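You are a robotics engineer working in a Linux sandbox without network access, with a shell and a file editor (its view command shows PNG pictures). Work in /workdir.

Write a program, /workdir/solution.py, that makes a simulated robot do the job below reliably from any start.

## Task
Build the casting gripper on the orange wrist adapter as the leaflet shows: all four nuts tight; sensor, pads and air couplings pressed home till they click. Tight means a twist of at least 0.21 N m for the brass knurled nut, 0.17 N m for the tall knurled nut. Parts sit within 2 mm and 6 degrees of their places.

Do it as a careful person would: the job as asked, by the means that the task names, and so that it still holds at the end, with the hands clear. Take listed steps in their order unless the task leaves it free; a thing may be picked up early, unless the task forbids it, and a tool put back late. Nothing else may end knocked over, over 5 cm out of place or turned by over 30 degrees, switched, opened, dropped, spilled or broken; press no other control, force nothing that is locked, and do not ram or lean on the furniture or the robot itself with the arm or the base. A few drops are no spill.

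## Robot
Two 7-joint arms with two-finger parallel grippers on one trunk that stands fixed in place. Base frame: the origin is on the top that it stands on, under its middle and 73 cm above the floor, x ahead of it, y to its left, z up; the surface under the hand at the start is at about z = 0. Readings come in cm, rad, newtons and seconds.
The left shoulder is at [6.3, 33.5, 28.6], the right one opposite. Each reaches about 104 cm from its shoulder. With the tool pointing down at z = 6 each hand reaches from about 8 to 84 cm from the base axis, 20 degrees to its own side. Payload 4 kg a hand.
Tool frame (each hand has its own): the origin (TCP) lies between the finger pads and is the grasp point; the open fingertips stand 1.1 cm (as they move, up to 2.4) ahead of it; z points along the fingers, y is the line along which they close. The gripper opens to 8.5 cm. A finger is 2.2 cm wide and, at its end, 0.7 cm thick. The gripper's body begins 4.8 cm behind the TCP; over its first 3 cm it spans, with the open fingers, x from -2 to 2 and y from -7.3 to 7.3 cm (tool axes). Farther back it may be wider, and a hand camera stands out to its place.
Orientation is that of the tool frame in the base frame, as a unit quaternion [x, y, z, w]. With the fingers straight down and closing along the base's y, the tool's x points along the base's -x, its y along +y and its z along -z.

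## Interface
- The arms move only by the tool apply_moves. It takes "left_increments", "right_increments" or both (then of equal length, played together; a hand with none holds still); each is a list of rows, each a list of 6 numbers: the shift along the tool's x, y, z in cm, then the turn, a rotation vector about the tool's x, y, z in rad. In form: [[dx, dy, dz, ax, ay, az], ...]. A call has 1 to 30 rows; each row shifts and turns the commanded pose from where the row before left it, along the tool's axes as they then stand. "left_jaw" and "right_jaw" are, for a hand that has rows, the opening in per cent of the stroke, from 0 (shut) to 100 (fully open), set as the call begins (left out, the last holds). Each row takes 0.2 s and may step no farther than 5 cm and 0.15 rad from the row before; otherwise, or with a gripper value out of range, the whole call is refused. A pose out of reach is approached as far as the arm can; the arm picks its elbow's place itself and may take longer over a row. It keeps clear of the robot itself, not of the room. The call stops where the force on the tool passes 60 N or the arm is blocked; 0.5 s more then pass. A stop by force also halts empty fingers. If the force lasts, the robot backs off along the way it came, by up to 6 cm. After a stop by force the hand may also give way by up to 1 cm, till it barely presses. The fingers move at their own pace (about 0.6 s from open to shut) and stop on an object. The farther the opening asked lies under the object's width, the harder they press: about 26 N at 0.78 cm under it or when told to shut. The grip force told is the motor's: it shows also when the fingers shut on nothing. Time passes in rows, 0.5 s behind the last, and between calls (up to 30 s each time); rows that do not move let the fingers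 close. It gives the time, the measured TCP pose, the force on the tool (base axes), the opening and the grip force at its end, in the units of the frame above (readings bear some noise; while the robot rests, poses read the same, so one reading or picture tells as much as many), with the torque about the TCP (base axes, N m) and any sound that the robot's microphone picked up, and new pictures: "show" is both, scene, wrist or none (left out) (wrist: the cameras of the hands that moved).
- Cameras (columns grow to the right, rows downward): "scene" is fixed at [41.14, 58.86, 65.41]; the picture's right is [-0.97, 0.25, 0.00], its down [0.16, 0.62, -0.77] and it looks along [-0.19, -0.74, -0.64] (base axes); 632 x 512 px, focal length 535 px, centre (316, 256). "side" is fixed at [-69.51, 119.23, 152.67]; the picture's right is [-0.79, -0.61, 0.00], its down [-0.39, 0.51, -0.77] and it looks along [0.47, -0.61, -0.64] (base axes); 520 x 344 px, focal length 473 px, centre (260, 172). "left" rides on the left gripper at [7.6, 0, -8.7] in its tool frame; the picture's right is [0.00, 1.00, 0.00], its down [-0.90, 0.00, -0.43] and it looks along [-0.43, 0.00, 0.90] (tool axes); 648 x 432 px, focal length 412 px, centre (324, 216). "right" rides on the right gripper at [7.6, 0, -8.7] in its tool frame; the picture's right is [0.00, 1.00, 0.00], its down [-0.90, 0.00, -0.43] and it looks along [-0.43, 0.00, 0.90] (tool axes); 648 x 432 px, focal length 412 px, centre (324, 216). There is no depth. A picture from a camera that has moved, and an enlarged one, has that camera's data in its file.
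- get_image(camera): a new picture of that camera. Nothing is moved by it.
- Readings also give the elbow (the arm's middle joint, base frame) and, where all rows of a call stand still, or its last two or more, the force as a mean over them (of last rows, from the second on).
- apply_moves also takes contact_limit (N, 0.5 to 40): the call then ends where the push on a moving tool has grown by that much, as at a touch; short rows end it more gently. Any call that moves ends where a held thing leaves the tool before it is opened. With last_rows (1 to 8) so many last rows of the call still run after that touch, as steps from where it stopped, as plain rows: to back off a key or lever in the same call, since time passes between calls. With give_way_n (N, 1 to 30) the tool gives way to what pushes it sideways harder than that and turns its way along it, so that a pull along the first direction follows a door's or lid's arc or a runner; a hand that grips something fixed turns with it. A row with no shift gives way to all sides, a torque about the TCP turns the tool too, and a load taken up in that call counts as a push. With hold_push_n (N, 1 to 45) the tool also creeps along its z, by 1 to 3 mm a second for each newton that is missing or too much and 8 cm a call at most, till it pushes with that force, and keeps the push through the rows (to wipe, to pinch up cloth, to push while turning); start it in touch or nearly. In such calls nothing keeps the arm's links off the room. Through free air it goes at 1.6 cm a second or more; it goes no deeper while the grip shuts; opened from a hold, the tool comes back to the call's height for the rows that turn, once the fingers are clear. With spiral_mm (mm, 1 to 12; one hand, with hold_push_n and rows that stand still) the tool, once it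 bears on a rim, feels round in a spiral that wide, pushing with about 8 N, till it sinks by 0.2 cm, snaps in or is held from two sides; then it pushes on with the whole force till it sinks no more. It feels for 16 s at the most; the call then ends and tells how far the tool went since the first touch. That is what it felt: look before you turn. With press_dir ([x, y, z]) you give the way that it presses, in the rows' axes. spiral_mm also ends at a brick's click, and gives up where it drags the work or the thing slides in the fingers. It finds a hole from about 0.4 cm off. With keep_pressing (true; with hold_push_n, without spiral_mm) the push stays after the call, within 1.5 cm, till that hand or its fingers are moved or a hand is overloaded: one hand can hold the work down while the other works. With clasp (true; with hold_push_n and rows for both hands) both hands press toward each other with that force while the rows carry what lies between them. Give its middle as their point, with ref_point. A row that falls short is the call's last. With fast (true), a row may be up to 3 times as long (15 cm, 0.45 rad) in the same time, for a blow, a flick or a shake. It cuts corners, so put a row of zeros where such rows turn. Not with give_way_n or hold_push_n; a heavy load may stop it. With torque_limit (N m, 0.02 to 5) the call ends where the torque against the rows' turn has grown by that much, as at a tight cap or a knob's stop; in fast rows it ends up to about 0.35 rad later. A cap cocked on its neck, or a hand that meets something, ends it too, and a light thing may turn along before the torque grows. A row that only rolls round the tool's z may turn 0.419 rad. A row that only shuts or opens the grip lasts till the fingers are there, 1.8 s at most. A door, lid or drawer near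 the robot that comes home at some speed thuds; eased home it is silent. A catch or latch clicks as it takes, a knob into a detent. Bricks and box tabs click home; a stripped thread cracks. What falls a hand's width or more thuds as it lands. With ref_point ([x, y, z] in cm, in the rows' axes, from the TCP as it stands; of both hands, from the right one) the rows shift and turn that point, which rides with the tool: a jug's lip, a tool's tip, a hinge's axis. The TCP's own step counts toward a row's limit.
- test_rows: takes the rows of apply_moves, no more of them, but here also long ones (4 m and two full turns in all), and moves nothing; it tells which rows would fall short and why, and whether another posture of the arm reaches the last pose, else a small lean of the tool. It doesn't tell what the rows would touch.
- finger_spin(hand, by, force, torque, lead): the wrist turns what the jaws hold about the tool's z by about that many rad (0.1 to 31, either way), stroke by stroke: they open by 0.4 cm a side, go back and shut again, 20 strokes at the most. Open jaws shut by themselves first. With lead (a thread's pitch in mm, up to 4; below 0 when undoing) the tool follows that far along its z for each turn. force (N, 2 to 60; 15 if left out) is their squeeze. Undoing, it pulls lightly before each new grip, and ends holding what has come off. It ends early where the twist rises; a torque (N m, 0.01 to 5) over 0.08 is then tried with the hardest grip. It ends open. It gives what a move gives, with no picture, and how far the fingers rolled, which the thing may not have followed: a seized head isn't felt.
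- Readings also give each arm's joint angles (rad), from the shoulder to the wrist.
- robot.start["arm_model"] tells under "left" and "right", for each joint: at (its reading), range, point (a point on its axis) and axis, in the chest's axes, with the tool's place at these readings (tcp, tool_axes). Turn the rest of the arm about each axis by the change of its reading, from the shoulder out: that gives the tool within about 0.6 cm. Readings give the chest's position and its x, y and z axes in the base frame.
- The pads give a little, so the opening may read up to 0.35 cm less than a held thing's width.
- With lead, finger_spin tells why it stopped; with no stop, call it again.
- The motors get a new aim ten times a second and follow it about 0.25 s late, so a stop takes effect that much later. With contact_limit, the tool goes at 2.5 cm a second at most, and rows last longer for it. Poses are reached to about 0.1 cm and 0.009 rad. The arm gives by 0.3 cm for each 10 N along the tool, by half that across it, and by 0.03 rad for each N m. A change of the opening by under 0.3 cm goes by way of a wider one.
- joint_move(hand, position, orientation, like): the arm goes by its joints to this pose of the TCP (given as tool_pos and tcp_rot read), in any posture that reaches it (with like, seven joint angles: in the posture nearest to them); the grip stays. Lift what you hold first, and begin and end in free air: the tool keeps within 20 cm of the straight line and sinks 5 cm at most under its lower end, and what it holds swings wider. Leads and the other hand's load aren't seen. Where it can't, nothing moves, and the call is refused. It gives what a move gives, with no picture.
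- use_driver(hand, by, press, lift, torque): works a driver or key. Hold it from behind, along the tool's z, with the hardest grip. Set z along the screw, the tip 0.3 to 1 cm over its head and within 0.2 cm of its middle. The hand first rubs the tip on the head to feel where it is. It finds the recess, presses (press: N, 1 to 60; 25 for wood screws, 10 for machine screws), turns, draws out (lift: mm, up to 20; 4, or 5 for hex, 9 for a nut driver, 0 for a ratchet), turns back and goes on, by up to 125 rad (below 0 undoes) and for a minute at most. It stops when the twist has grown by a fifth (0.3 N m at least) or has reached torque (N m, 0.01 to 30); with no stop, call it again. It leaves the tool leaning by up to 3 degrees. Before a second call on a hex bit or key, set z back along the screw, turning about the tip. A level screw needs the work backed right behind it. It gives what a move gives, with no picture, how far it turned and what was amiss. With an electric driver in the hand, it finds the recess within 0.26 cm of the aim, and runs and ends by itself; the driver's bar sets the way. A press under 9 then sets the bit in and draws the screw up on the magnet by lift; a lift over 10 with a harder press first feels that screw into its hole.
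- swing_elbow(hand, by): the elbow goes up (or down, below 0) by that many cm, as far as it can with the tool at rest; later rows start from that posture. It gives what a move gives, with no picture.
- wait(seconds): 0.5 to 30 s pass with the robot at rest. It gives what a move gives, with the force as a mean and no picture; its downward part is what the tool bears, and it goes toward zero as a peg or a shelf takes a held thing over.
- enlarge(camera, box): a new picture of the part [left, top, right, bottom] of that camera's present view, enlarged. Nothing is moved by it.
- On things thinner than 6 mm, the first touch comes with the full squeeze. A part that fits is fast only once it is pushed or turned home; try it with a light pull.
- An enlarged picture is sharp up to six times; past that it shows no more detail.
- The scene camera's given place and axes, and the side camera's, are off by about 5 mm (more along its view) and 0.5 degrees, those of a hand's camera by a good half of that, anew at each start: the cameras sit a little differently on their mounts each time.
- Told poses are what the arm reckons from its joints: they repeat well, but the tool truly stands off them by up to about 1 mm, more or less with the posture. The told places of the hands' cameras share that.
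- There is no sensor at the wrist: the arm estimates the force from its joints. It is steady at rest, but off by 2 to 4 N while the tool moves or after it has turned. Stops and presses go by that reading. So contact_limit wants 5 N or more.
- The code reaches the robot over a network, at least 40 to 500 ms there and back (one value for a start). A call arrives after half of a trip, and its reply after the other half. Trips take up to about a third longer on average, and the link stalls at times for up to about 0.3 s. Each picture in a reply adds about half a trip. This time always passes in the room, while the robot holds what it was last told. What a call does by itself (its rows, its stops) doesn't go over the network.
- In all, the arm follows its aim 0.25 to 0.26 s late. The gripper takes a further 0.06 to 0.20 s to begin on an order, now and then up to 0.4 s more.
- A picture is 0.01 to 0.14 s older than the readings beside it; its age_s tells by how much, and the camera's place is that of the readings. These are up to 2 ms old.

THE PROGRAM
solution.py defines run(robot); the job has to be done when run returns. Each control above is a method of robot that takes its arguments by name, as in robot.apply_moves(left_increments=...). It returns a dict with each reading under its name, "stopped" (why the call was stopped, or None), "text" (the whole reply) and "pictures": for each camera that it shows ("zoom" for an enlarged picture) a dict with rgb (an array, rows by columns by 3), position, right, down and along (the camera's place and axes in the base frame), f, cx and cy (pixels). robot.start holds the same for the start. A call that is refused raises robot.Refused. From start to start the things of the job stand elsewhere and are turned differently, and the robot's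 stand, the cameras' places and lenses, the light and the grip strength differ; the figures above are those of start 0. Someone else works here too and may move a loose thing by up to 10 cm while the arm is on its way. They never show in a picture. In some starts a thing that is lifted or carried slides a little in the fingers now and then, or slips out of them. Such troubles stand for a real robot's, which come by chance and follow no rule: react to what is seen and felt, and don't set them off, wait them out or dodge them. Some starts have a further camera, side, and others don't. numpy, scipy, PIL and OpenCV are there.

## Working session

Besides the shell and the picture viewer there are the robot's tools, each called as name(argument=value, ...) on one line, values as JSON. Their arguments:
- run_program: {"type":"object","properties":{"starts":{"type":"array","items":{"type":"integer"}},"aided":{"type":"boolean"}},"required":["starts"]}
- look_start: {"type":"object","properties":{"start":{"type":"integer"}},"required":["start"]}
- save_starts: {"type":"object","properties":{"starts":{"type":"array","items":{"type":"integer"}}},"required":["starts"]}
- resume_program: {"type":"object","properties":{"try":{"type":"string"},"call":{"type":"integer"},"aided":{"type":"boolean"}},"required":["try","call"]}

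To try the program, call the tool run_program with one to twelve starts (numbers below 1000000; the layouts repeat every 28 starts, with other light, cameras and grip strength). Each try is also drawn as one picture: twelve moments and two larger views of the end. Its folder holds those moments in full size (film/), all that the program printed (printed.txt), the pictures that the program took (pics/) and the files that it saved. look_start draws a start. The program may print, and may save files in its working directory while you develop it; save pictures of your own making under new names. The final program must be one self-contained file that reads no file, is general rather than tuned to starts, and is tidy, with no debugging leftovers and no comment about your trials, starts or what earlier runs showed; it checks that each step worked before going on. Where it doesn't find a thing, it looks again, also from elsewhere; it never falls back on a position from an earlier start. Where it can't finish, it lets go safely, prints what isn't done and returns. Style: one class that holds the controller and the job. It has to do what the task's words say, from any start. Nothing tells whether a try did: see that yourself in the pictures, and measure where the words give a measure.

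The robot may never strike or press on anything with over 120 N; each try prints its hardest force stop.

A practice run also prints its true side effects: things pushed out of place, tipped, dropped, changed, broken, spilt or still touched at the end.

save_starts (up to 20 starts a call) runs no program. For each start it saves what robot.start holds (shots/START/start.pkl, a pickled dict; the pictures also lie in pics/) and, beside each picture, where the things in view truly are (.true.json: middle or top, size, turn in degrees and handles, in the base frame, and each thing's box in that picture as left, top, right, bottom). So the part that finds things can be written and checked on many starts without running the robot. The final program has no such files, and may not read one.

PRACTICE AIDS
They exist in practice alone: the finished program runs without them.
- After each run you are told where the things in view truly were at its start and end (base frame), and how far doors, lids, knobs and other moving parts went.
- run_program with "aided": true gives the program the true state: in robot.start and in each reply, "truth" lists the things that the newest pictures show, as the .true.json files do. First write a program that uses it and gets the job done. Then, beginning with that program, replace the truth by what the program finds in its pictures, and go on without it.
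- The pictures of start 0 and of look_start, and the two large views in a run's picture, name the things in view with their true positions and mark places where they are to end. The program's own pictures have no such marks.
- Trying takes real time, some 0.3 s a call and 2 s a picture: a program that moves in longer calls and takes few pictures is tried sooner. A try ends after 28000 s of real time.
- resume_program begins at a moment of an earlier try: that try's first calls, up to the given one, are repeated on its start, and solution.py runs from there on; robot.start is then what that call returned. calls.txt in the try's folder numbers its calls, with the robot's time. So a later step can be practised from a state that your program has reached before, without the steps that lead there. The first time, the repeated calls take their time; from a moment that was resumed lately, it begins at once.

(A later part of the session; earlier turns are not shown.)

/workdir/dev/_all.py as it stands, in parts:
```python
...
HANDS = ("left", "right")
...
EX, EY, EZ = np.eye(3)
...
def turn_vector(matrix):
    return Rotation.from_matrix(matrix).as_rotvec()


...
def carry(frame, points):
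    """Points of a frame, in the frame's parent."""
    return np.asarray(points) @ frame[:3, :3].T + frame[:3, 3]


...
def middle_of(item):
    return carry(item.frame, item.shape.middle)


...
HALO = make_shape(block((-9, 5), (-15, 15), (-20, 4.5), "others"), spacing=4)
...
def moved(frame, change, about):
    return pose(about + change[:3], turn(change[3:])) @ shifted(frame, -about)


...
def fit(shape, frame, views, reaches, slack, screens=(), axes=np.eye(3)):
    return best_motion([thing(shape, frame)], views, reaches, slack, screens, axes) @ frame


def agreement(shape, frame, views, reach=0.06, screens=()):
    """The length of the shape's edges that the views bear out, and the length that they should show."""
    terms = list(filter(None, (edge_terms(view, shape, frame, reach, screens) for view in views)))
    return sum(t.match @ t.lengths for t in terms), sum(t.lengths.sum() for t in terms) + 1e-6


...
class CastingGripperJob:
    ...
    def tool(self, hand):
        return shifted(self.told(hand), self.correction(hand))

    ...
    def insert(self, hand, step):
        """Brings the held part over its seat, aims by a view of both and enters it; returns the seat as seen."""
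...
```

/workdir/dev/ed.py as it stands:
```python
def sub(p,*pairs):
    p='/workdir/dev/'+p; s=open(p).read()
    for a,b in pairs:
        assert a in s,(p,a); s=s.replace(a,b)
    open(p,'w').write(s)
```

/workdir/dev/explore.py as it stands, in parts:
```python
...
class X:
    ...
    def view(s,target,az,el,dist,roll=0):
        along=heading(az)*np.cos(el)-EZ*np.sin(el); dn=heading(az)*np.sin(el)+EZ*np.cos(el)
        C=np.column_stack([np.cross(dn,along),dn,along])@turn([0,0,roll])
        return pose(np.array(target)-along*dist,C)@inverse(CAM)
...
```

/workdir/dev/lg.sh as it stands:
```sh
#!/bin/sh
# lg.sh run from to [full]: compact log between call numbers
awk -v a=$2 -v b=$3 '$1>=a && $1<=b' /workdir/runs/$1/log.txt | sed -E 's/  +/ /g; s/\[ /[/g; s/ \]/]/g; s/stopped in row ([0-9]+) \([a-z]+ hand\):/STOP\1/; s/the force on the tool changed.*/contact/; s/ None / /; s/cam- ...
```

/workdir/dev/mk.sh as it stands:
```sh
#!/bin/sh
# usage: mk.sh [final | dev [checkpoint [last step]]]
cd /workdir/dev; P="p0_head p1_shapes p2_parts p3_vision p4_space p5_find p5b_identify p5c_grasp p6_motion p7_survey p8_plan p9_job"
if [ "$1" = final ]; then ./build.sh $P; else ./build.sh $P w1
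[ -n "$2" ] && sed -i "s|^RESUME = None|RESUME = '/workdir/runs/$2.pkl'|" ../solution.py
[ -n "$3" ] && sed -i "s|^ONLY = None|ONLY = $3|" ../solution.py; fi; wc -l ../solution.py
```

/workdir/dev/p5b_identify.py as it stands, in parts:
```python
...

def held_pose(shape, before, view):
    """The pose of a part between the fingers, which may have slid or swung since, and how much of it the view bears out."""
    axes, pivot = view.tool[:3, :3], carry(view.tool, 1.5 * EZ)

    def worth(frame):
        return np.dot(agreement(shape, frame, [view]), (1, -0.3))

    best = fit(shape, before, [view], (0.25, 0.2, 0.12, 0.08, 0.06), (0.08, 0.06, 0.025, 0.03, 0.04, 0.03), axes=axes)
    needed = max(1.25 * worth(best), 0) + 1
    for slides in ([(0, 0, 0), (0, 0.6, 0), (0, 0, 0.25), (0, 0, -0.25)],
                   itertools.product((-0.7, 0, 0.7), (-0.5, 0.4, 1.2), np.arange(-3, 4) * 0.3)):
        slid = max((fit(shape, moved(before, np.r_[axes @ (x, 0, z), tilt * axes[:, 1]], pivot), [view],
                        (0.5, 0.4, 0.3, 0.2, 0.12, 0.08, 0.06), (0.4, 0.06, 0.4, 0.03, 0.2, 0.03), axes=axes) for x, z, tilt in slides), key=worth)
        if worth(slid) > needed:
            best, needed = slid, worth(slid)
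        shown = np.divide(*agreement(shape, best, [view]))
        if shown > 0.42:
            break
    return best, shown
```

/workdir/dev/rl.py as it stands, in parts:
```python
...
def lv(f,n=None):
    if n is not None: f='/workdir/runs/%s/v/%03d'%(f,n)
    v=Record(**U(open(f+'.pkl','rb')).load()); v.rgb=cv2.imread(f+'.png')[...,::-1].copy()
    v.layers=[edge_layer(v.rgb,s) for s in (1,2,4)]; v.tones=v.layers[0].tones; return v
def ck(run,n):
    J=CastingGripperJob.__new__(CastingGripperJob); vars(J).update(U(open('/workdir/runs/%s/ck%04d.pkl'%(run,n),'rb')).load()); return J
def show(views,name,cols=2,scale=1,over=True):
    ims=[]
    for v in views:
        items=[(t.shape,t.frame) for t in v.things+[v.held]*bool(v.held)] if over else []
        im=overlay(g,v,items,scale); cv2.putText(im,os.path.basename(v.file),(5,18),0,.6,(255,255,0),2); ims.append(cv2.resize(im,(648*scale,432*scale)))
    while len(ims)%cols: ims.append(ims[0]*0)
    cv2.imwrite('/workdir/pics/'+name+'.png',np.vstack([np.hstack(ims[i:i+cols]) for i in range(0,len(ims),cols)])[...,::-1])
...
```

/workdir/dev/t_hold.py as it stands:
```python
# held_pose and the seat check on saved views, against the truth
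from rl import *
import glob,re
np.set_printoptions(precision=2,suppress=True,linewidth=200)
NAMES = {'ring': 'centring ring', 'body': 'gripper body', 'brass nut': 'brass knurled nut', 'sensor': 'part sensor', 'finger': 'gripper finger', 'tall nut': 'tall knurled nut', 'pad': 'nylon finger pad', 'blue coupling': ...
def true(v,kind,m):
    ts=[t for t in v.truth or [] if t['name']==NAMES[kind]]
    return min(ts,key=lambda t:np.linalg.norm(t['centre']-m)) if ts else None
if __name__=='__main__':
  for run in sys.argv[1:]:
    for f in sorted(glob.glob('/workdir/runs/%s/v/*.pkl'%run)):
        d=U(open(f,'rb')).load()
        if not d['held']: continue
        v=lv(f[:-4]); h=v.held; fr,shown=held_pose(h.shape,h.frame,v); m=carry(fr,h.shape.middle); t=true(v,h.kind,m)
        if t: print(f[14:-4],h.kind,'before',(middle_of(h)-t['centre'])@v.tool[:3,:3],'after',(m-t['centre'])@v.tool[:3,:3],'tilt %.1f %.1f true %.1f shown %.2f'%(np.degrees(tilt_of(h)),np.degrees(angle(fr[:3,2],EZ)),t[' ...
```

```bash
cd /workdir/dev; python3 - <<'EOF'
s=open('p5b_identify.py').read()
a=s.index('def held_pose(')
s=s[:a]+'''def held_pose(shape, before, view):
    """The pose of a part between the fingers, which may have slid or swung since, and how much of it the view bears out."""
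    axes, pivot = view.tool[:3, :3], carry(view.tool, 1.5 * EZ)
    expected = agreement(shape, before, [view])[1]

    def shown(frame):
        found, length = agreement(shape, frame, [view], 0.12)
        return found / max(length, 0.8 * expected)

    best = fit(shape, before, [view], (0.25, 0.2, 0.12, 0.08, 0.06), (0.08, 0.06, 0.025, 0.03, 0.04, 0.03), axes=axes)
    for starts, play in (([(0, 0, 0), (0, 0.6, 0), (0, 0, 0.25), (0, 0, -0.25)], 0.04),
                         (itertools.product((-0.7, 0, 0.7), (-0.5, 0.4, 1.2), np.arange(-3, 4) * 0.3), 0.4)):
        slid = max((fit(shape, moved(before, np.r_[axes @ (x, 0, z), tilt * axes[:, 1]], pivot), [view],
                        (0.5, 0.4, 0.3, 0.2, 0.12, 0.08, 0.06), (play, 0.06, 0.4, 0.03, 0.2, 0.03), axes=axes)
                    for x, z, tilt in starts), key=shown)
        best = slid if shown(slid) > shown(best) + 0.1 else best
        if shown(best) > 0.5:
            break
    return best, shown(best)
'''
open('p5b_identify.py','w').write(s)
EOF
python3 t_hold.py '013_*' | cut -c10-150 | awk '{print}' | sed -E 's/  +/ /g; s/\[ /[/g; s/ \]/]/g' | sed -E 's/before \[[^]]*\]//' | paste - - | cut -c1-190
```

```text
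11/v/029 ring  after [-0.14 0.02 0.02] tilt 0.3 0.5 true 0.0 shown 0.81	11/v/032 body  after [0.02 -0.03 -0.07] tilt 0.3 1.3 true 1.0 shown 0.83
11/v/033 body  after [0.04 -0.02 -0.01] tilt 0.4 14.1 true 13.0 shown 0.79	11/v/034 body  after [0.16 0.01 -0.12] tilt 0.5 2.8 true 2.0 shown 0.74
11/v/035 body  after [0.08 -0.01 -0.01] tilt 0.4 0.4 true 2.0 shown 0.81	12/v/036 blue coupling  after [-0.49 -0.11 0.34] tilt 0.1 4.5 true 0.0 shown 0.59
12/v/038 ring  after [-0.03 0.05 0.07] tilt 0.5 0.5 true 1.0 shown 0.75	12/v/041 body  after [0.24 0.05 0.16] tilt 0.3 14.7 true 12.0 shown 0.43
12/v/043 body  after [-0.05 -0.07 -0.04] tilt 0.2 0.5 true 0.0 shown 0.75	12/v/046 brass nut  after [0.01 0.06 0.] tilt 0.1 1.6 true 1.0 shown 0.79
12/v/049 brass nut  after [0.12 0.08 -0.14] tilt 0.1 3.4 true 0.0 shown 0.59	12/v/052 sensor  after [-0.21 0.07 0.22] tilt 0.1 3.7 true 3.0 shown 0.73
12/v/055 finger  after [0.07 0.02 -0.04] tilt 0.2 0.3 true 0.0 shown 0.55	12/v/067 finger  after [-0.04 -0.18 -0.03] tilt 0.2 0.3 true 0.0 shown 0.68
12/v/069 finger  after [-0.02 0.04 -0.07] tilt 0.3 0.2 true 0.0 shown 0.70	21/v/030 ring  after [-0.07 -0.06 0.04] tilt 0.3 0.4 true 0.0 shown 0.71
21/v/033 body  after [-0.04 0.08 -0.05] tilt 0.2 1.1 true 0.0 shown 0.68	21/v/036 brass nut  after [0.09 0.05 0.05] tilt 0.4 0.6 true 0.0 shown 0.75
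21/v/038 brass nut  after [0.01 0.02 0.04] tilt 0.2 1.0 true 1.0 shown 0.71	21/v/041 brass nut  after [0.01 0.16 0.08] tilt 0.3 0.8 true 2.0 shown 0.83
21/v/043 brass nut  after [-0.06 0. 0.01] tilt 0.3 6.2 true 4.0 shown 0.81	21/v/046 sensor  after [-0.05 0.06 -0.05] tilt 0.3 0.5 true 0.0 shown 0.68
21/v/049 finger  after [0.04 0.1 -0.03] tilt 0.4 0.9 true 0.0 shown 0.65	21/v/050 finger  after [-0.09 0.09 0.08] tilt 0.3 1.2 true 1.0 shown 0.57
21/v/051 finger  after [-0.1 0.08 0.2] tilt 0.4 1.0 true 2.0 shown 0.56	21/v/054 finger  after [-0.06 0.01 -0.02] tilt 0.1 0.5 true 0.0 shown 0.68
21/v/055 finger  after [0.59 0.03 3.33] tilt 0.2 19.7 true 1.0 shown 0.41	21/v/056 finger  after [2.04 0.1 -4.84] tilt 0.3 56.5 true 0.0 shown 0.58
21/v/057 finger  after [2.03 0.03 -4.83] tilt 0.2 56.7 true 0.0 shown 0.60	21/v/058 finger  after [0.29 0.02 3.35] tilt 0.3 48.1 true 2.0 shown 0.46
21/v/059 finger  after [0.38 0.02 3.06] tilt 0.3 0.4 true 1.0 shown 0.25	21/v/061 finger  after [-0.08 0.04 0.02] tilt 0.4 0.7 true 1.0 shown 0.64
21/v/062 finger  after [1.38 0.04 2.75] tilt 0.5 32.6 true 21.0 shown 0.33	21/v/063 finger  after [0.8 0.07 2.58] tilt 0.6 56.9 true 7.0 shown 0.44
21/v/064 finger  after [0.59 0.06 2.23] tilt 0.2 45.6 true 8.0 shown 0.66	21/v/065 finger  after [-0.02 -0.13 -0.22] tilt 0.3 15.8 true 12.0 shown 0.45
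21/v/143 finger  after [-0.07 0.11 -0.01] tilt 0.2 0.7 true 0.0 shown 0.58	21/v/144 finger  after [-0.01 0.05 -0.51] tilt 0.3 34.9 true 25.0 shown 0.30
21/v/145 finger  after [0.58 0.13 0.85] tilt 0.1 0.7 true 26.0 shown 0.19	21/v/146 finger  after [0.19 0.1 1.75] tilt 0.2 49.6 true 26.0 shown 0.40
21/v/147 finger  after [0.46 0.07 1.14] tilt 0.3 0.2 true 21.0 shown 0.31	21/v/148 finger  after [0.51 0.08 1.15] tilt 0.1 1.0 true 22.0 shown 0.22
21/v/156 finger  after [-0.1 0.03 0.02] tilt 0.2 0.5 true 0.0 shown 0.61	21/v/157 finger  after [0.08 0.06 0.14] tilt 0.3 18.8 true 16.0 shown 0.51
21/v/158 finger  after [-0.03 0.05 0.03] tilt 0.3 0.6 true 0.0 shown 0.65	21/v/161 tall nut  after [0.04 0.08 0.02] tilt 0.3 0.2 true 1.0 shown 0.54
26/v/031 finger  after [0.07 0.15 -0.05] tilt 0.3 0.6 true 0.0 shown 0.66	26/v/033 sensor  after [-0.11 -0.1 0.05] tilt 0.2 0.3 true 0.0 shown 0.71
26/v/035 ring  after [-0.03 0.08 -0.03] tilt 0.3 0.1 true 0.0 shown 0.77	26/v/038 body  after [0. 0.14 -0.02] tilt 0.1 0.7 true 0.0 shown 0.70
26/v/041 brass nut  after [0.01 0.14 0.03] tilt 0.1 2.0 true 1.0 shown 0.83	26/v/044 brass nut  after [0.04 0.13 -0.] tilt 0.0 1.6 true 2.0 shown 0.80
26/v/047 sensor  after [-0.07 0.1 0.06] tilt 0.2 0.2 true 0.0 shown 0.66	26/v/050 finger  after [0.04 0.08 -0.09] tilt 0.3 0.9 true 1.0 shown 0.65
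26/v/053 finger  after [-0.05 0.07 -0.01] tilt 0.1 0.3 true 0.0 shown 0.48	26/v/054 finger  after [1.96 0.11 0.74] tilt 0.4 35.2 true 31.0 shown 0.33
26/v/055 finger  after [-0.23 0.07 0.31] tilt 0.2 31.4 true 32.0 shown 0.34	26/v/056 finger  after [-0.93 0.15 -1.07] tilt 0.3 15.2 true 3.0 shown 0.39
26/v/057 finger  after [-1.78 0.06 0.19] tilt 0.2 45.4 true 19.0 shown 0.45	26/v/058 finger  after [-0.09 0.06 -1.15] tilt 0.3 0.6 true 13.0 shown 0.38
26/v/130 finger  after [-0.02 0.09 -0.02] tilt 0.3 0.3 true 0.0 shown 0.53	26/v/213 finger  after [0.06 -0.17 0.06] tilt 7.1 6.8 true 7.0 shown 0.53
26/v/215 finger  after [-0.02 0.1 0.03] tilt 0.3 0.6 true 0.0 shown 0.69	26/v/216 finger  after [0.01 0.14 -0.] tilt 0.3 0.7 true 2.0 shown 0.64
26/v/217 finger  after [0. 0.12 -0.01] tilt 0.5 11.0 true 10.0 shown 0.70	26/v/218 finger  after [0.05 0.07 0.75] tilt 0.2 0.2 true 9.0 shown 0.48
26/v/219 finger  after [-0.91 0.11 -0.35] tilt 0.1 46.7 true 1.0 shown 0.63	26/v/220 finger  after [-0.98 0.08 -0.32] tilt 0.2 32.5 true 15.0 shown 0.68
26/v/232 finger  after [0.05 0.05 -0.11] tilt 0.0 2.4 true 3.0 shown 0.69	
```

```bash
cd /workdir/dev; python3 - <<'EOF'
from rl import *
show([lv('013_start12',36),lv('013_start26',53),lv('013_start26',217),lv('013_start26',218),lv('013_start26',219),lv('013_start21',49)],'hold',cols=3)
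EOF
```

```text
(no output)
```

View /workdir/pics/hold.png

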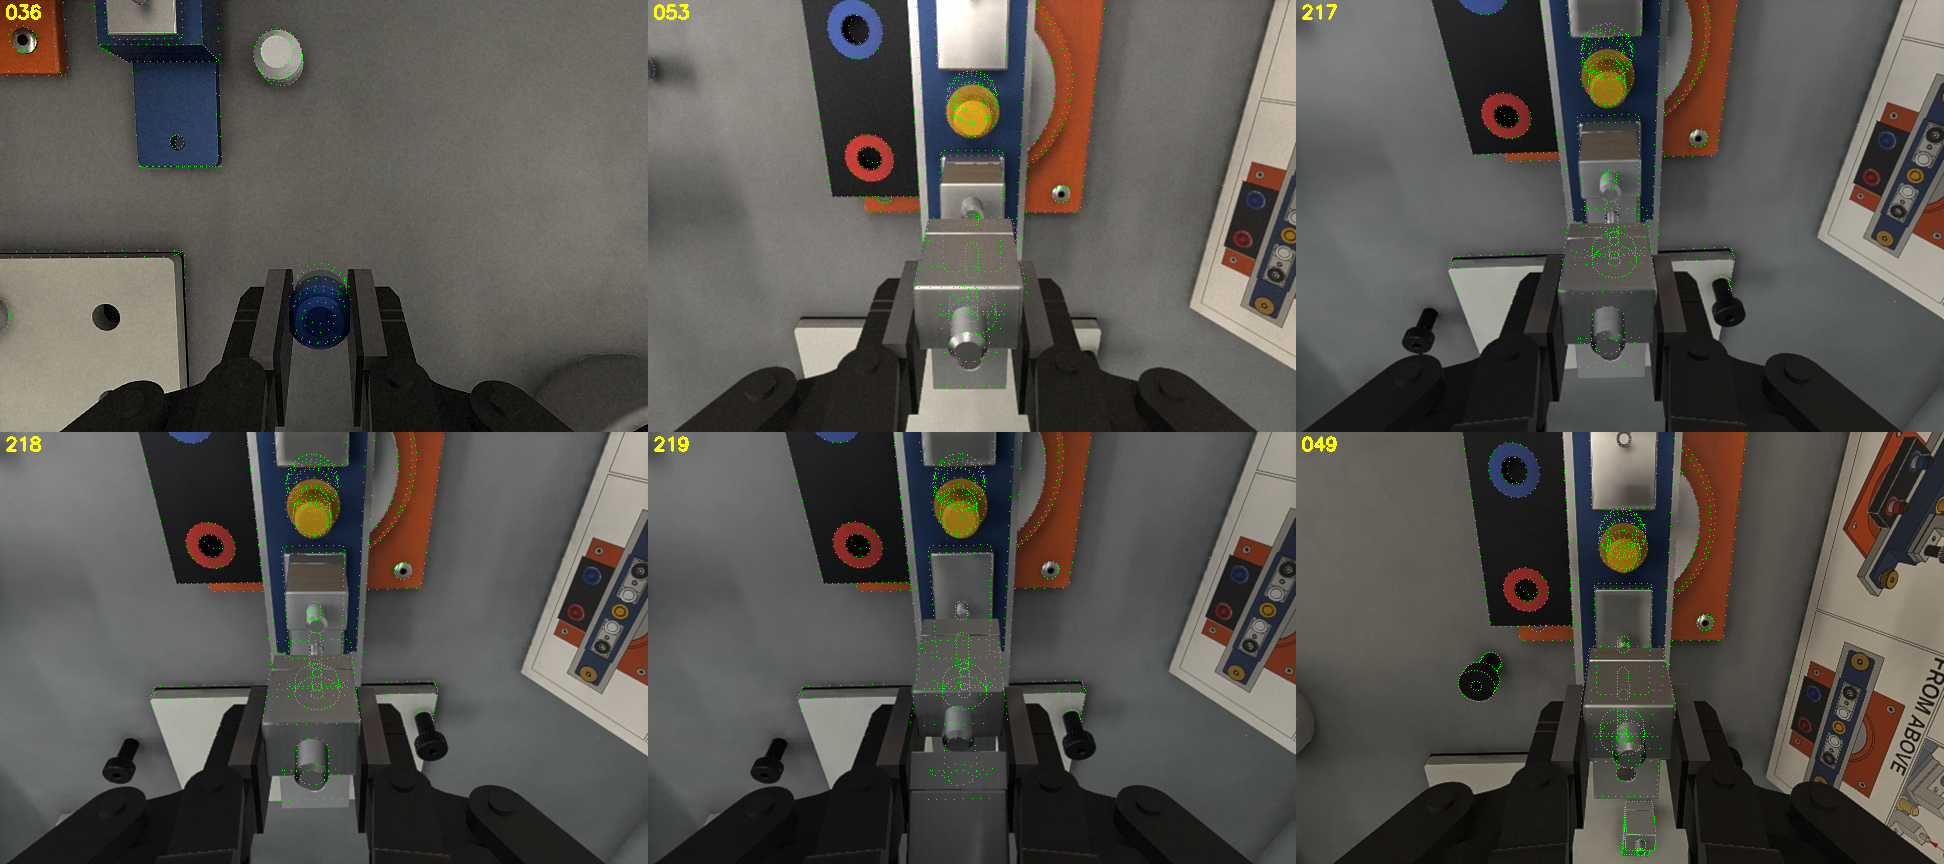

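```bash
cd /workdir/dev; python3 - <<'EOF'
from ed import sub
sub('p5b_identify.py',('(itertools.product((-0.7, 0, 0.7), (-0.5, 0.4, 1.2), np.arange(-3, 4) * 0.3), 0.4)','(itertools.product((-0.5, 0, 0.5), (-0.5, 0.4, 1.2), np.arange(-2, 3) * 0.3), 0.15)'),
 ('if shown(best) > 0.5:','if shown(best) > 0.42:'))
EOF
python3 t_hold.py '013_start12' | cut -c10-150 | head -3; ./mk.sh dev
```

```text
12/v/036 blue coupling before [ 0.12 -0.1  -0.01] after [-0.02 -0.1  -0.27] tilt 0.1 14.0 true 0.0 shown 0.46
12/v/038 ring before [0.08 0.09 0.08] after [-0.03  0.05  0.07] tilt 0.5 0.5 true 1.0 shown 0.75
12/v/041 body before [-0.2   0.06 -1.2 ] after [0.24 0.05 0.16] tilt 0.3 14.7 true 12.0 shown 0.43
2122 ../solution.py
```

run_program(starts=[39,49,54,28], aided=true)

```text
start 39: the program ran to its end; ended at 1179 s after 453 calls; force stops 0; side effects: none; picture: runs/014_start39/film.png
truly, at the start (base frame, cm): centring ring middle [42.8, 32.2, 0.6], turned -3.0 degrees; gripper body middle [17.0, 2.3, 3.2], turned 84.0 degrees; gripper finger middle [33.9, -27.7, 3.7], turned -32.0 degrees; gripper finger middle [45.8, -20.5, 2.2], turned -149.0 degrees; part sensor middle [21.4, 44.8, 1.4], turned 107.0 degrees; blue air coupling middle [25.1, 23.0, 1.7], turned 155.0 degrees; red air coupling middle [6.7, 9.9, 1.7], turned 117.0 degrees; brass knurled nut middle [30.9, -20.9, 2.5], turned -62.0 degrees; brass knurled nut middle [36.0, -7.6, 1.0], turned -66.0 degrees; tall knurled nut middle [9.5, -17.9, 1.9], turned -114.0 degrees; tall knurled nut middle [24.2, -17.0, 3.4], turned 73.0 degrees; nylon finger pad middle [27.0, 36.7, 2.6], turned -152.0 degrees; nylon finger pad middle [22.2, 37.4, 2.6], turned 176.0 degrees; leaflet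 middle [56.6, 7.4, 13.3], turned -90.0 degrees; parts board middle [27.9, -20.7, 0.8], turned -94.0 degrees; parts board middle [28.8, 32.5, 0.8], turned -90.0 degrees
truly, at the end (base frame, cm): centring ring middle [30.8, 7.0, 5.2], turned -153.0 degrees; gripper body middle [30.9, 7.0, 8.4], turned 90.0 degrees; gripper finger middle [30.8, 11.6, 11.6], turned 90.0 degrees; gripper finger middle [30.9, 2.3, 11.6], turned -91.0 degrees; part sensor middle [30.9, 7.0, 9.1], turned 92.0 degrees; blue air coupling middle [25.2, 10.2, 5.9], turned -85.0 degrees; red air coupling middle [25.2, 3.8, 5.9], turned 147.0 degrees; brass knurled nut middle [30.8, -4.8, 6.9], turned -83.0 degrees; brass knurled nut middle [30.8, 18.8, 6.9], turned 0.0 degrees; tall knurled nut middle [30.9, 13.4, 12.2], turned -47.0 degrees; tall knurled nut middle [30.9, 0.6, 12.2], turned 113.0 degrees; nylon finger pad middle [30.9, 4.3, 13.9], turned -138.0 degrees; nylon finger pad middle [30.8, 9.6, 13.9], turned -169.0 degrees; parts board middle [27.9, -20.7, 0.8], turned -94.0 degrees; knurled valve cap middle [18.8, 58.0, 2.8], turned 90.0 degrees; knurled pump nut middle [26.3, 57.5, 2.8], turned 90.0 degrees
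The gripper is built.
t 1179 calls 451 cpu 60

start 49: the program ran to its end; ended at 1173 s after 466 calls; force stops 0; side effects: none; picture: runs/014_start49/film.png
truly, at the start (base frame, cm): centring ring middle [36.8, 13.3, 2.1], turned 3.0 degrees; gripper body middle [9.5, -15.0, 3.2], turned 149.0 degrees; gripper finger middle [37.2, -44.6, 3.7], turned -93.0 degrees; gripper finger middle [46.8, -44.8, 2.2], turned 158.0 degrees; part sensor middle [15.0, -3.4, 1.4], turned 80.0 degrees; blue air coupling middle [40.5, -2.6, 1.7], turned -74.0 degrees; red air coupling middle [29.8, -3.6, 1.7], turned -36.0 degrees; brass knurled nut middle [42.5, -53.3, 1.2], turned 100.0 degrees; brass knurled nut middle [14.5, -39.2, 1.0], turned 31.0 degrees; tall knurled nut middle [43.9, -35.8, 1.9], turned -86.0 degrees; tall knurled nut middle [25.8, -28.5, 1.9], turned -70.0 degrees; nylon finger pad middle [19.7, 6.1, 1.1], turned 168.0 degrees; nylon finger pad middle [17.8, 18.4, 1.1], turned 92.0 degrees; parts board middle [31.5, -44.7, 0.8], turned -89.0 degrees; leaflet middle [59.0, -19.2, 13.3], turned -92.0 degrees; parts board middle [34.7, 8.9, 0.8], turned -90.0 degrees
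truly, at the end (base frame, cm): centring ring middle [35.8, -18.0, 5.2], turned -131.0 degrees; gripper body middle [35.8, -18.0, 8.4], turned 90.0 degrees; gripper finger middle [35.7, -13.4, 11.6], turned 90.0 degrees; gripper finger middle [35.7, -22.7, 11.6], turned -90.0 degrees; part sensor middle [35.8, -18.0, 9.0], turned 140.0 degrees; blue air coupling middle [30.2, -14.8, 5.9], turned -72.0 degrees; red air coupling middle [30.2, -21.2, 5.9], turned -81.0 degrees; brass knurled nut middle [35.8, -29.8, 6.9], turned -46.0 degrees; brass knurled nut middle [35.8, -6.2, 6.9], turned 120.0 degrees; tall knurled nut middle [35.8, -24.4, 12.2], turned 4.0 degrees; tall knurled nut middle [35.8, -11.6, 12.2], turned 161.0 degrees; nylon finger pad middle [35.7, -20.7, 13.9], turned -147.0 degrees; nylon finger pad middle [35.7, -15.4, 13.9], turned 106.0 degrees; knurled pump nut middle [37.3, 32.5, 2.8], turned 90.0 degrees; parts board middle [33.8, 38.0, 0.8], turned -90.0 degrees; parts board middle [34.7, 8.9, 0.8], turned -90.0 degrees
Setback: the left hand did not get hold of the ring.
Setback: the brass nut slipped out of the right hand.
Setback: the tall nut slipped out of the right hand.
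The gripper is built.
t 1173 calls 466 cpu 58

start 54: the program ran to its end; ended at 1215 s after 457 calls; force stops 0; side effects: none; picture: runs/014_start54/film.png
truly, at the start (base frame, cm): centring ring middle [13.5, 22.5, 0.6], turned -1.0 degrees; gripper body middle [16.6, 5.9, 3.2], turned -88.0 degrees; gripper finger middle [36.2, 1.1, 3.0], turned -141.0 degrees; gripper finger middle [25.4, -29.8, 2.2], turned -32.0 degrees; part sensor middle [31.6, 21.4, 1.4], turned -167.0 degrees; blue air coupling middle [33.4, 43.3, 1.7], turned -163.0 degrees; red air coupling middle [10.6, 8.0, 1.7], turned -45.0 degrees; brass knurled nut middle [44.0, -22.7, 1.0], turned -147.0 degrees; brass knurled nut middle [34.8, -27.4, 1.0], turned -176.0 degrees; tall knurled nut middle [12.8, -18.1, 1.9], turned 47.0 degrees; tall knurled nut middle [39.9, -13.8, 3.4], turned -76.0 degrees; nylon finger pad middle [32.2, 32.4, 2.6], turned -93.0 degrees; nylon finger pad middle [39.8, 38.1, 2.6], turned 13.0 degrees; parts board middle [28.8, -18.5, 0.8], turned -90.0 degrees; leaflet middle [57.6, 11.3, 13.3], turned -90.0 degrees; parts board middle [28.8, 32.5, 0.8], turned -90.0 degrees
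truly, at the end (base frame, cm): centring ring middle [30.8, 7.0, 5.2], turned 90.0 degrees; gripper body middle [30.8, 7.1, 8.4], turned -90.0 degrees; gripper finger middle [30.8, 2.4, 11.6], turned -90.0 degrees; gripper finger middle [30.8, 11.7, 11.6], turned 90.0 degrees; part sensor middle [30.8, 7.1, 9.0], turned 30.0 degrees; blue air coupling middle [25.2, 10.2, 5.9], turned -118.0 degrees; red air coupling middle [25.2, 3.8, 5.9], turned 91.0 degrees; brass knurled nut middle [30.8, 18.8, 6.9], turned -143.0 degrees; brass knurled nut middle [30.8, -4.8, 6.9], turned 159.0 degrees; tall knurled nut middle [30.8, 0.7, 12.2], turned 122.0 degrees; tall knurled nut middle [30.8, 13.5, 12.2], turned -19.0 degrees; nylon finger pad middle [30.8, 9.7, 13.9], turned -138.0 degrees; nylon finger pad middle [30.8, 4.4, 13.9], turned 14.0 degrees; parts board middle [28.8, -18.5, 0.8], turned -90.0 degrees; parts board middle [28.8, 32.5, 0.8], turned -90.0 degrees; knurled pump nut middle [26.3, 57.5, 2.8], turned 90.0 degrees
Setback: the tall nut is not fast in its place.
The gripper is built.
t 1214 calls 457 cpu 52

start 28: the program ran to its end; ended at 995 s after 616 calls; force stops 0; side effects: none; picture: runs/014_start28/film.png
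truly, at the start (base frame, cm): centring ring middle [36.3, 21.7, 0.6], turned -144.0 degrees; gripper body middle [23.5, -16.5, 3.2], turned -92.0 degrees; gripper finger middle [21.2, -55.4, 2.2], turned -14.0 degrees; gripper finger middle [41.9, -24.7, 3.0], turned -44.0 degrees; part sensor middle [10.6, -25.0, 1.4], turned 65.0 degrees; blue air coupling middle [18.0, -13.0, 1.7], turned -71.0 degrees; red air coupling middle [31.3, 18.0, 1.7], turned -124.0 degrees; brass knurled nut middle [25.8, -39.3, 2.5], turned -38.0 degrees; brass knurled nut middle [11.6, -42.2, 1.3], turned -86.0 degrees; tall knurled nut middle [35.6, -47.6, 3.4], turned -14.0 degrees; tall knurled nut middle [30.1, -46.7, 3.4], turned -158.0 degrees; nylon finger pad middle [28.4, 5.2, 2.6], turned 135.0 degrees; nylon finger pad middle [23.8, 5.7, 2.6], turned 160.0 degrees; leaflet middle [60.3, -5.3, 13.3], turned -85.0 degrees; parts board middle [26.2, -41.4, 0.8], turned -84.0 degrees; parts board middle [30.4, 6.7, 0.8], turned -90.0 degrees
truly, at the end (base frame, cm): centring ring middle [45.6, -42.8, 0.6], turned -48.0 degrees; gripper body middle [23.5, -16.5, 3.2], turned -92.0 degrees; gripper finger middle [21.2, -55.4, 2.2], turned -14.0 degrees; gripper finger middle [46.1, -33.6, 2.2], turned -150.0 degrees; part sensor middle [10.6, -25.0, 1.4], turned 65.0 degrees; blue air coupling middle [18.0, -13.0, 1.7], turned -71.0 degrees; red air coupling middle [31.3, 18.0, 1.7], turned -124.0 degrees; brass knurled nut middle [25.8, -39.3, 2.5], turned -38.0 degrees; brass knurled nut middle [11.6, -42.2, 1.3], turned -86.0 degrees; tall knurled nut middle [35.6, -47.6, 3.4], turned -14.0 degrees; tall knurled nut middle [30.1, -46.7, 3.4], turned -158.0 degrees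; nylon finger pad middle [28.4, 5.2, 2.6], turned 135.0 degrees; nylon finger pad middle [23.8, 5.7, 2.6], turned 160.0 degrees; knurled valve cap middle [23.8, 33.0, 2.8], turned 90.0 degrees; knurled pump nut middle [31.3, 32.5, 2.8], turned 90.0 degrees; knurled pump nut middle [37.3, 32.5, 2.8], turned 90.0 degrees
Setback: the ring does not go into its seat.
Setback: the ring does not go into its seat.
Setback: the ring is not fast in its place.
Setback: the ring is not fast in its place.
Setback: the ring does not go into its seat.
Giving up: the setbacks do not end.
Not fitted: ring, body, brass nut, brass nut, sensor, finger, finger, tall nut, tall nut, pad, pad, blue coupling, red coupling.
t 995 calls 616 cpu 108
```

View /workdir/runs/014_start49/film.png

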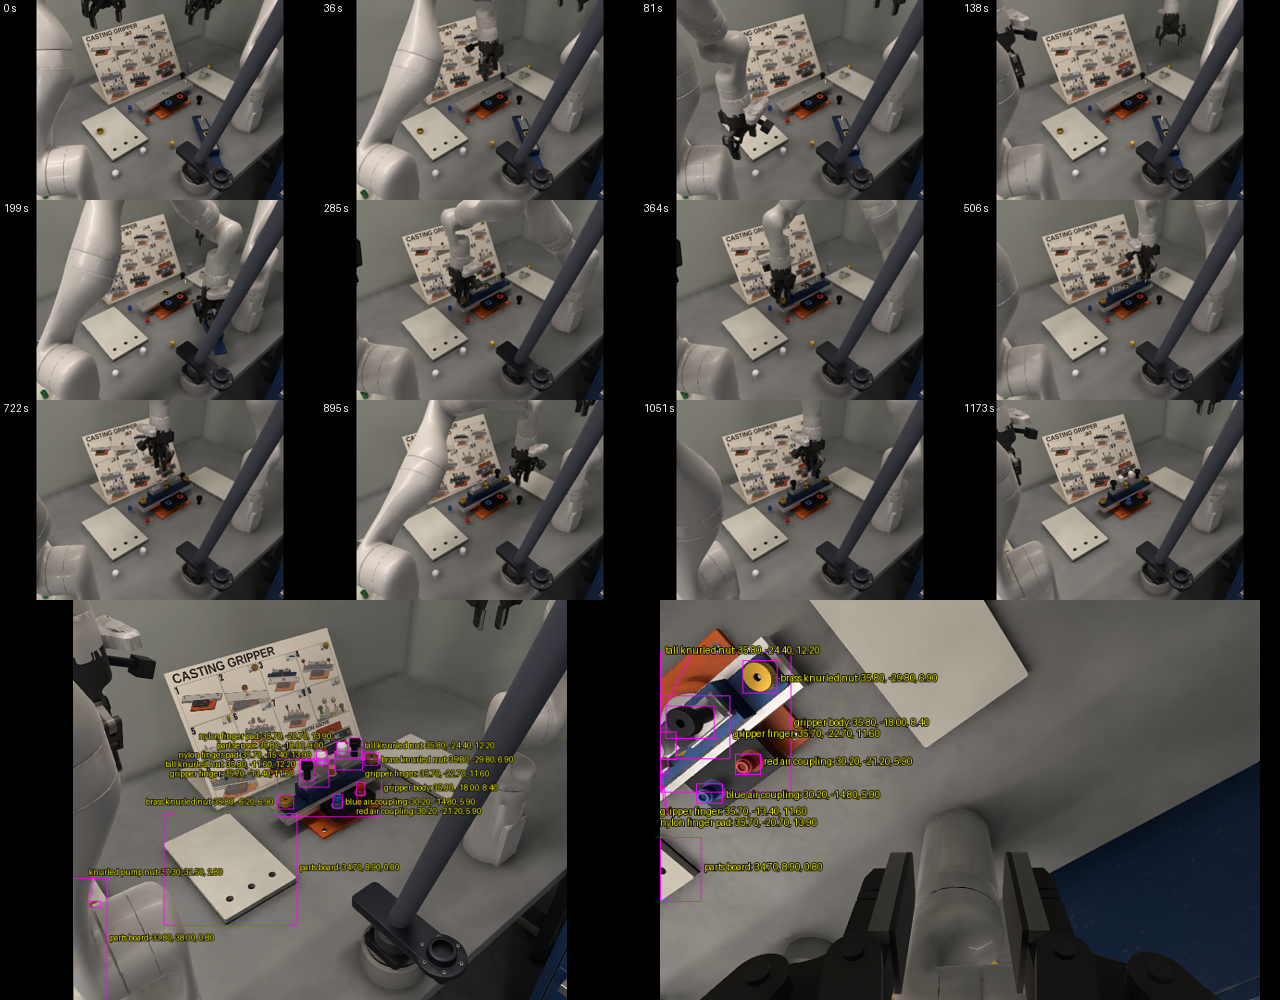

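```bash
cd /workdir; grep -n "adapter\|step0" runs/014_start28/log.txt | head -8 | cut -c1-200; a=$(grep -m1 "insert" runs/014_start28/log.txt | awk '{print $1}'); dev/lg.sh 014_start28 $((a-6)) $((a+42)) full | sed -E 's/ q \[[^]]*\]//; s/ Tz [-0-9.]*//' | cut -c1-170
```

```text
100:  78  171.8  adapter [ 35.84 -17.81   0.  ]/[ 0. -0.] missing []
101:  78  171.8  > clear_adapter
120:  90  200.8  < clear_adapter False cpu 2
121:  90  200.8  > clear_adapter
122:  90  200.8  < clear_adapter True cpu 0
123:  90  200.8  > advance step0:ring
124:  90  200.8    > plan_for step0:ring
136:  97  220.4    > insert right step0:ring
 91 205.9 play l 16 at [24.64 56.34 31.61] err [0. -0.14 0.03] [2 -1 -1] F [-2 0 -2] w 8.52 
 92 210.3 play r 18 3.88 at [36.28 21.91 10.38] err [0.04 0.05 -0.11] [-4 -1 0] F [1 0 0] w 3.83 
 93 210.3 look r v038 
 93 210.3 moved [0.43,0.06] ring@[36.43 21.71 0.96] T3 s6.9 est-true [0.13 0.01 0.36] tilt 3.3 true 0 yaw -0.1 true -144.0
 94 211.7 play r 1 at [35.87 21.77 10.65] err [-0. 0.01 -0.17] [-1 6 1] F [2 0 0] w 3.83 
 95 215.4 play r 2 {cl'9'} at [36.35 21.7 3.11] err [0.05 -0.03 -0.21] [-2 6 -1] F [0 2 0] w 3.83 
 96 216.7 play r 1 0 at [36.33 21.69 3.09] err [0.03 -0.04 -0.23] [-2 6 -1] F [0 2 0] w 2.48 
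 97 220.4 play r 9 {cl'20'} at [36.33 21.68 10.68] err [0.03 -0.05 -0.14] [-2 4 1] F [-1 -1 -2] w 2.48 
 97 220.4 > insert right step0:ring
 98 223.2 play r 10 at [35.86 -17.88 12.4] err [0.01 -0.06 -0.05] [0 -1 4] F [1 -1 -2] w 2.48 
 99 223.2 look r v039 
 99 223.2 in hand change [-0.01 0.03 0.] [0.56 0.6 -0.01] agree [12.8 26.8] est-true [0.18 0.14 0.35] tilt 0.9 true 3 yaw 45.0 true -99.0
 99 223.2 seat motion [0.04 -0.23 -0.02] [2. 1. -1.]
 99 223.2 > enter right . [35.88 -18.04 4.58]/[0.1 44.9]
 100 226.1 play r 9 {cl'15'} at [35.81 -18.08 8.25] err [-0.02 -0.07 -0.07] [-2 -1 2] F [1 -2 2] w 2.48 
 101 227.0 play r 1 {cl'15'} at [35.89 -18. 8.24] err [0.03 -0.06 -0.15] [-5 -4 4] F [0 1 0] w 2.48 
 102 227.9 play r 1 {cl'15'} at [35.77 -18.04 8.37] err [-0.03 -0.09 -0.1] [-2 -3 6] F [-2 0 -2] w 2.48 
 103 228.8 play r 1 {cl'15'} at [35.83 -17.97 8.36] err [-0.03 -0.05 -0.06] [2 -1 0] F [0 0 0] w 2.48 
 103 228.8 off [-0.01 0.05 1.04]
 104 230.2 play r 7 {cl'6'} at [35.83 -17.96 8.23] err [-0.03 -0.04 0.01] [1 0 -1] F [1 -1 1] w 2.48 STOP3 contact
 104 230.2 off [-0.01 0.06 0.91]
 105 231.9 play r 7 {cl'12'} at [35.87 -17.96 8.17] err [0.01 -0.04 0.01] [2 -1 0] F [0 1 -1] w 2.52 STOP5 contact
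 105 231.9 off [0.03 0.06 0.85]
 105 231.9 > feel_for_seat right
 106 233.2 play r 3 at [35.91 -17.95 8.15] err [0.05 -0.03 0.34] [5 1 0] F [0 2 7] w 2.52 
 107 234.1 play r 1 at [35.91 -17.95 8.15] err [0.04 -0.04 0.34] [5 1 0] F [-1 2 7] w 2.52 
 108 235.0 play r 1 at [35.93 -18. 7.83] err [0.08 -0.11 0.02] [0 -2 0] F [1 2 0] w 2.52 
 109 235.9 play r 1 at [35.94 -18.01 7.82] err [0.01 -0.01 0.01] [2 2 2] F [-2 5 0] w 2.52 
 109 235.9 < feel_for_seat True 
 109 235.9 off [0.1 0.01 0.5]
 110 237.6 play r 5 {cl'12'} at [35.94 -18.02 7.69] err [0.01 -0.02 0.01] [6 -3 0] F [1 0 1] w 2.48 STOP5 contact
 110 237.6 off [0.11 0.01 0.37]
 110 237.6 > feel_for_seat right
 111 238.9 play r 3 at [35.94 -18.01 7.69] err [0.01 -0.01 0.36] [1 0 -1] F [-1 -1 8] w 2.48 
 112 239.8 play r 1 at [35.94 -18.01 7.69] err [0. -0.02 0.36] [1 0 -1] F [-1 -1 8] w 2.48 
 113 240.7 play r 1 at [35.94 -18.01 7.69] err [0.03 -0.04 0.36] [1 0 -1] F [-1 -1 8] w 2.48 
 114 241.6 play r 1 at [35.94 -18.01 7.69] err [0.06 -0.01 0.36] [3 0 0] F [0 0 10] w 2.48 
 115 242.5 play r 1 at [35.94 -18.01 7.69] err [0.04 0.05 0.36] [3 0 0] F [0 0 10] w 2.48 
 116 243.4 play r 1 at [35.95 -18.02 7.68] err [-0.02 0.05 0.35] [3 0 2] F [-1 1 8] w 2.48 
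 117 244.2 play r 1 at [35.95 -18.02 7.68] err [-0.08 -0.02 0.35] [2 2 -1] F [-1 0 8] w 2.48 
 118 245.2 play r 1 at [35.95 -18.02 7.68] err [-0.04 -0.12 0.35] [2 2 -1] F [0 -2 10] w 2.48 
 119 246.3 play r 2 at [35.95 -18.01 7.68] err [0.09 -0.13 0.35] [1 3 0] F [0 -3 10] w 2.48 
 120 247.4 play r 2 at [35.94 -18.02 7.68] err [0.16 -0.02 0.35] [5 -2 -1] F [3 -1 9] w 2.48 
 121 248.4 play r 2 at [35.95 -18.03 7.68] err [0.1 0.12 0.35] [6 0 -1] F [1 3 7] w 2.48 
 122 249.6 play r 2 at [35.95 -18.03 7.68] err [-0.07 0.13 0.35] [4 3 2] F [-1 3 8] w 2.48 
 123 250.7 play r 2 at [35.96 -18.02 7.68] err [-0.17 -0.02 0.35] [3 4 -1] F [-3 -1 8] w 2.48 
 124 251.7 play r 2 at [35.96 -18.01 7.68] err [-0.08 -0.2 0.35] [-1 6 -2] F [-2 -5 12] w 2.48 
 125 252.8 play r 2 at [35.95 -18.01 7.68] err [0.14 -0.22 0.35] [1 3 -2] F [2 -5 11] w 2.48 
 126 254.1 play r 3 at [35.94 -18.02 7.69] err [0.27 -0.02 0.36] [3 -3 -2] F [4 -2 8] w 2.48 
 127 255.4 play r 3 at [35.94 -18.04 7.68] err [0.15 0.2 0.35] [8 1 0] F [1 2 7] w 2.48 
 128 256.7 play r 3 at [35.95 -18.04 7.68] err [-0.12 0.21 0.35] [5 4 2] F [-4 4 9] w 2.48 
 129 258.0 play r 3 at [35.96 -18.03 7.68] err [-0.28 -0.03 0.35] [3 4 2] F [-5 0 10] w 2.48 
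 130 259.3 play r 3 at [35.96 -18.01 7.68] err [-0.13 -0.29 0.35] [-1 6 -2] F [-3 -7 12] w 2.48 
 131 260.6 play r 3 at [35.94 -18. 7.69] err [0.18 -0.29 0.36] [-1 2 -5] F [2 -7 11] w 2.48 
 132 261.9 play r 3 at [35.93 -18.01 7.69] err [0.36 -0.01 0.36] [6 -3 -4] F [3 -3 9] w 2.48 
 133 263.4 play r 4 at [35.91 -18.05 7.68] err [0.17 0.27 0.35] [9 -4 0] F [2 3 6] w 2.48 
 134 264.9 play r 4 at [35.94 -18.05 7.68] err [-0.19 0.29 0.35] [8 4 2] F [-6 6 9] w 2.48 
 135 266.4 play r 4 at [35.96 -18.03 7.68] err [-0.38 -0.03 0.35] [1 6 -1] F [-7 -1 10] w 2.48 
 136 267.3 play r 1 at [35.94 -18.02 7.69] err [0.01 -0.02 0.01] [0 5 -2] F [0 -2 2] w 2.48 
 136 267.3 < feel_for_seat False 
 136 267.3 < enter False 
 137 270.0 play r 10 at [35.93 -18.08 12.39] err [0. -0.08 0.01] [0 5 0] F [1 -2 -1] w 2.48 
 138 271.1 play r 2 at [35.74 -17.91 12.5] err [-0.05 -0.12 0.05] [-5 0 -5] F [1 -1 0] w 2.48 
 139 271.1 look r v040 
 139 271.1 in hand change [-0.05 0.01 0.] [0.54 1.37 -0.01] agree [13.5 26.6] est-true [0.08 0.04 0.28] tilt 1.2 true 3 yaw 59.6 true -83.0
 139 271.1 seat motion [0.02 -0.17 -0.03] [1. 2. -1.]
 139 271.1 > enter right . [35.87 -17.98 4.57]/[0.1 59.9]
```

```bash
cd /workdir; sed -n 1,100p runs/014_start28/log.txt | grep -E "examined|adapter|look" | sed -E 's/  +/ /g; s/\[ /[/g; s/ \]/]/g' | cut -c1-150; python3 - <<'EOF'
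import sys; sys.path.insert(0,'dev')
from rl import *
np.set_printoptions(precision=3,suppress=True)
J=ck('014_start28',90)
for h in HANDS: e=J.errors[h]; print(h,e.mount[:3,3],turn_vector(e.mount[:3,:3]),e.offset,np.median(e.biases,axis=0))
r=[p for p in J.loose if p.kind=='ring'][0]; print([v.file for v in r.views],middle_of(r),r.score)
show(r.views+[lv('014_start28',38),lv('014_start28',39)],'ring28',cols=2)
EOF
```

```text
 6 13.4 look r v001 cam-tcp [0.03 0.02 -0.01]
 9 18.3 look r v002 cam-tcp [0. -0. -0.04]
 11 21.6 look r v003 cam-tcp [0.08 -0.04 0.01]
 13 24.9 look r v004 cam-tcp [0.06 -0.17 -0.01]
 15 27.2 look r v005 cam-tcp [-0.03 -0.14 0.04]
 17 29.1 look r v006 cam-tcp [-0.04 -0.15 0.01]
 19 31.1 look r v007 cam-tcp [0.05 -0.07 0.03]
 21 33.1 look r v008 cam-tcp [0. -0.06 0.12]
 23 34.9 look r v009 cam-tcp [0. -0.04 0.02]
 25 39.6 look l v010 cam-tcp [0.02 0.03 -0.03]
 27 43.6 look l v011 cam-tcp [0.01 0.02 0.]
 29 46.9 look l v012 cam-tcp [0.02 -0.01 -0.01]
 31 49.7 look l v013 cam-tcp [0.07 0.03 -0.03]
 33 51.7 look l v014 cam-tcp [0.01 -0.02 -0.]
 35 57.5 look r v015 cam-tcp [-0.05 -0.01 0.]
 38 66.4 look l v016 cam-tcp [-0.01 0. 0.02]
 38 66.4 examined [23.35 -16.8 3.] body@[23.53 -16.55 3.07] T0 s42.3 est-true [0.03 -0.05 -0.13] tilt 0.2 true 0 yaw 177.8 true -92.0
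 40 72.5 look r v017 cam-tcp [0.1 0.1 -0.01]
 42 78.5 look r v018 cam-tcp [0.04 0.12 -0.06]
 42 78.5 examined [11.58 -42.55 1.3] brass nut@[11.6 -42.33 1.44] T88 s10.4 est-true [0. -0.13 0.14] tilt 88.3 true 90 yaw -175.7 true -86.0
 44 85.8 look r v019 cam-tcp [0. 0.15 -0.03]
 46 91.7 look r v020 cam-tcp [0.07 0. 0.06]
 46 91.7 examined [26.08 -39.81 2.8] brass nut@[25.84 -39.4 2.5] T0 s9.3 est-true [0.04 -0.1 0.] tilt 0.0 true 0 yaw -0.0 true -38.0
 48 98.3 look r v021 cam-tcp [-0.04 0.09 -0.01]
 48 98.3 examined [30.08 -47.81 2.8] tall nut@[30.11 -46.92 3.4] T0 s8.1 est-true [0.01 -0.22 0.] tilt 0.0 true 0 yaw 0.0 true -158.0
 51 105.8 look l v022 cam-tcp [-0. 0. 0.]
 54 118.5 look r v023 cam-tcp [0.04 0.08 -0.07]
 56 123.8 look r v024 cam-tcp [0.01 -0.09 -0.05]
 56 123.8 examined [36.08 -47.56 2.8] tall nut@[35.64 -47.66 3.4] T0 s5.0 est-true [0.04 -0.06 0.] tilt 0.0 true 0 yaw 0.0 true -14.0
 58 127.6 look r v025 cam-tcp [0.02 -0.09 -0.04]
 58 127.6 examined [35.84 -30.31 1.3] nothing
 60 133.8 look r v026 cam-tcp [0. 0.13 -0.05]
 60 133.8 examined [40.09 -22.81 2.13] finger@[41.96 -24.7 3.03] T0 s22.9 est-true [0.06 -0. 0.03] tilt 0.0 true 0 yaw -45.3 true -44.0
 62 140.0 look r v027 cam-tcp [-0. -0.06 -0.03]
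 62 140.0 examined [30.59 -23.31 2.13] nothing
 64 144.9 look r v028 cam-tcp [0.05 -0.01 -0.05]
 64 144.9 examined [17.85 -13.05 1.3] blue coupling@[17.99 -13.13 1.7] T0 s10.6 est-true [-0.01 -0.13 0.] tilt 0.0 true 0 yaw 0.0 true -71.0
 66 149.7 look r v029 cam-tcp [-0.01 0.02 -0.05]
 66 149.7 examined [10.59 -25.3 1.3] sensor@[10.56 -25.09 1.4] T0 s9.9 est-true [-0.04 -0.09 -0.] tilt 0.0 true 0 yaw 0.0 true 65.0
 68 154.1 look r v030 cam-tcp [0.01 0.08 0.]
 68 154.1 examined [19.83 -55.55 1.3] finger@[21.15 -55.7 2.21] T0 s20.5 est-true [-0.05 -0.3 0.01] tilt 0.0 true 0 yaw -15.1 true -14.0
 70 157.6 look l v031 cam-tcp [0.04 0.02 0.03]
 70 157.6 examined [23.86 4.95 2.8] pad@[23.79 5.96 2.55] T0 s7.8 est-true [-0.01 0.26 -0.05] tilt 0.0 true 0 yaw 0.0 true 160.0
 72 160.8 look l v032 cam-tcp [0.01 0.02 -0.02]
 72 160.8 examined [31.36 17.94 1.3] red coupling@[31.24 18.17 1.7] T0 s10.2 est-true [-0.06 0.17 -0.] tilt 0.0 true 0 yaw 0.0 true -124.0
 74 164.4 look l v033 cam-tcp [0. 0.02 -0.01]
 74 164.4 examined [36.11 21.44 1.3] ring@[36.24 21.86 0.62] T0 s18.2 est-true [-0.06 0.16 0.02] tilt 0.0 true 0 yaw 0.0 true -144.0
 76 168.5 look l v034 cam-tcp [-0.03 0. -0.]
 76 168.5 examined [22.11 10.45 2.8] nothing
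 78 171.8 look l v035 cam-tcp [-0.05 -0. 0.04]
 78 171.8 examined [28.61 4.19 2.8] pad@[28.37 5.32 2.55] T0 s10.1 est-true [-0.03 0.12 -0.05] tilt 0.0 true 0 yaw -0.0 true 135.0
 78 171.8 adapter [35.84 -17.81 0.]/[0. -0.] missing []
left [ 0.158 -0.051 -0.429] [0.002 0.003 0.001] [0.004 0.013 0.051] [ 0.055  0.051 -0.03 ]
right [0.059 0.583 0.06 ] [0.008 0.001 0.001] [-0.004 -0.013  0.096] [ 0.057 -0.076 -0.019]
['/workdir/runs/014_start28/v/033'] [36.245 21.861  0.625] 18.17068171813544
```

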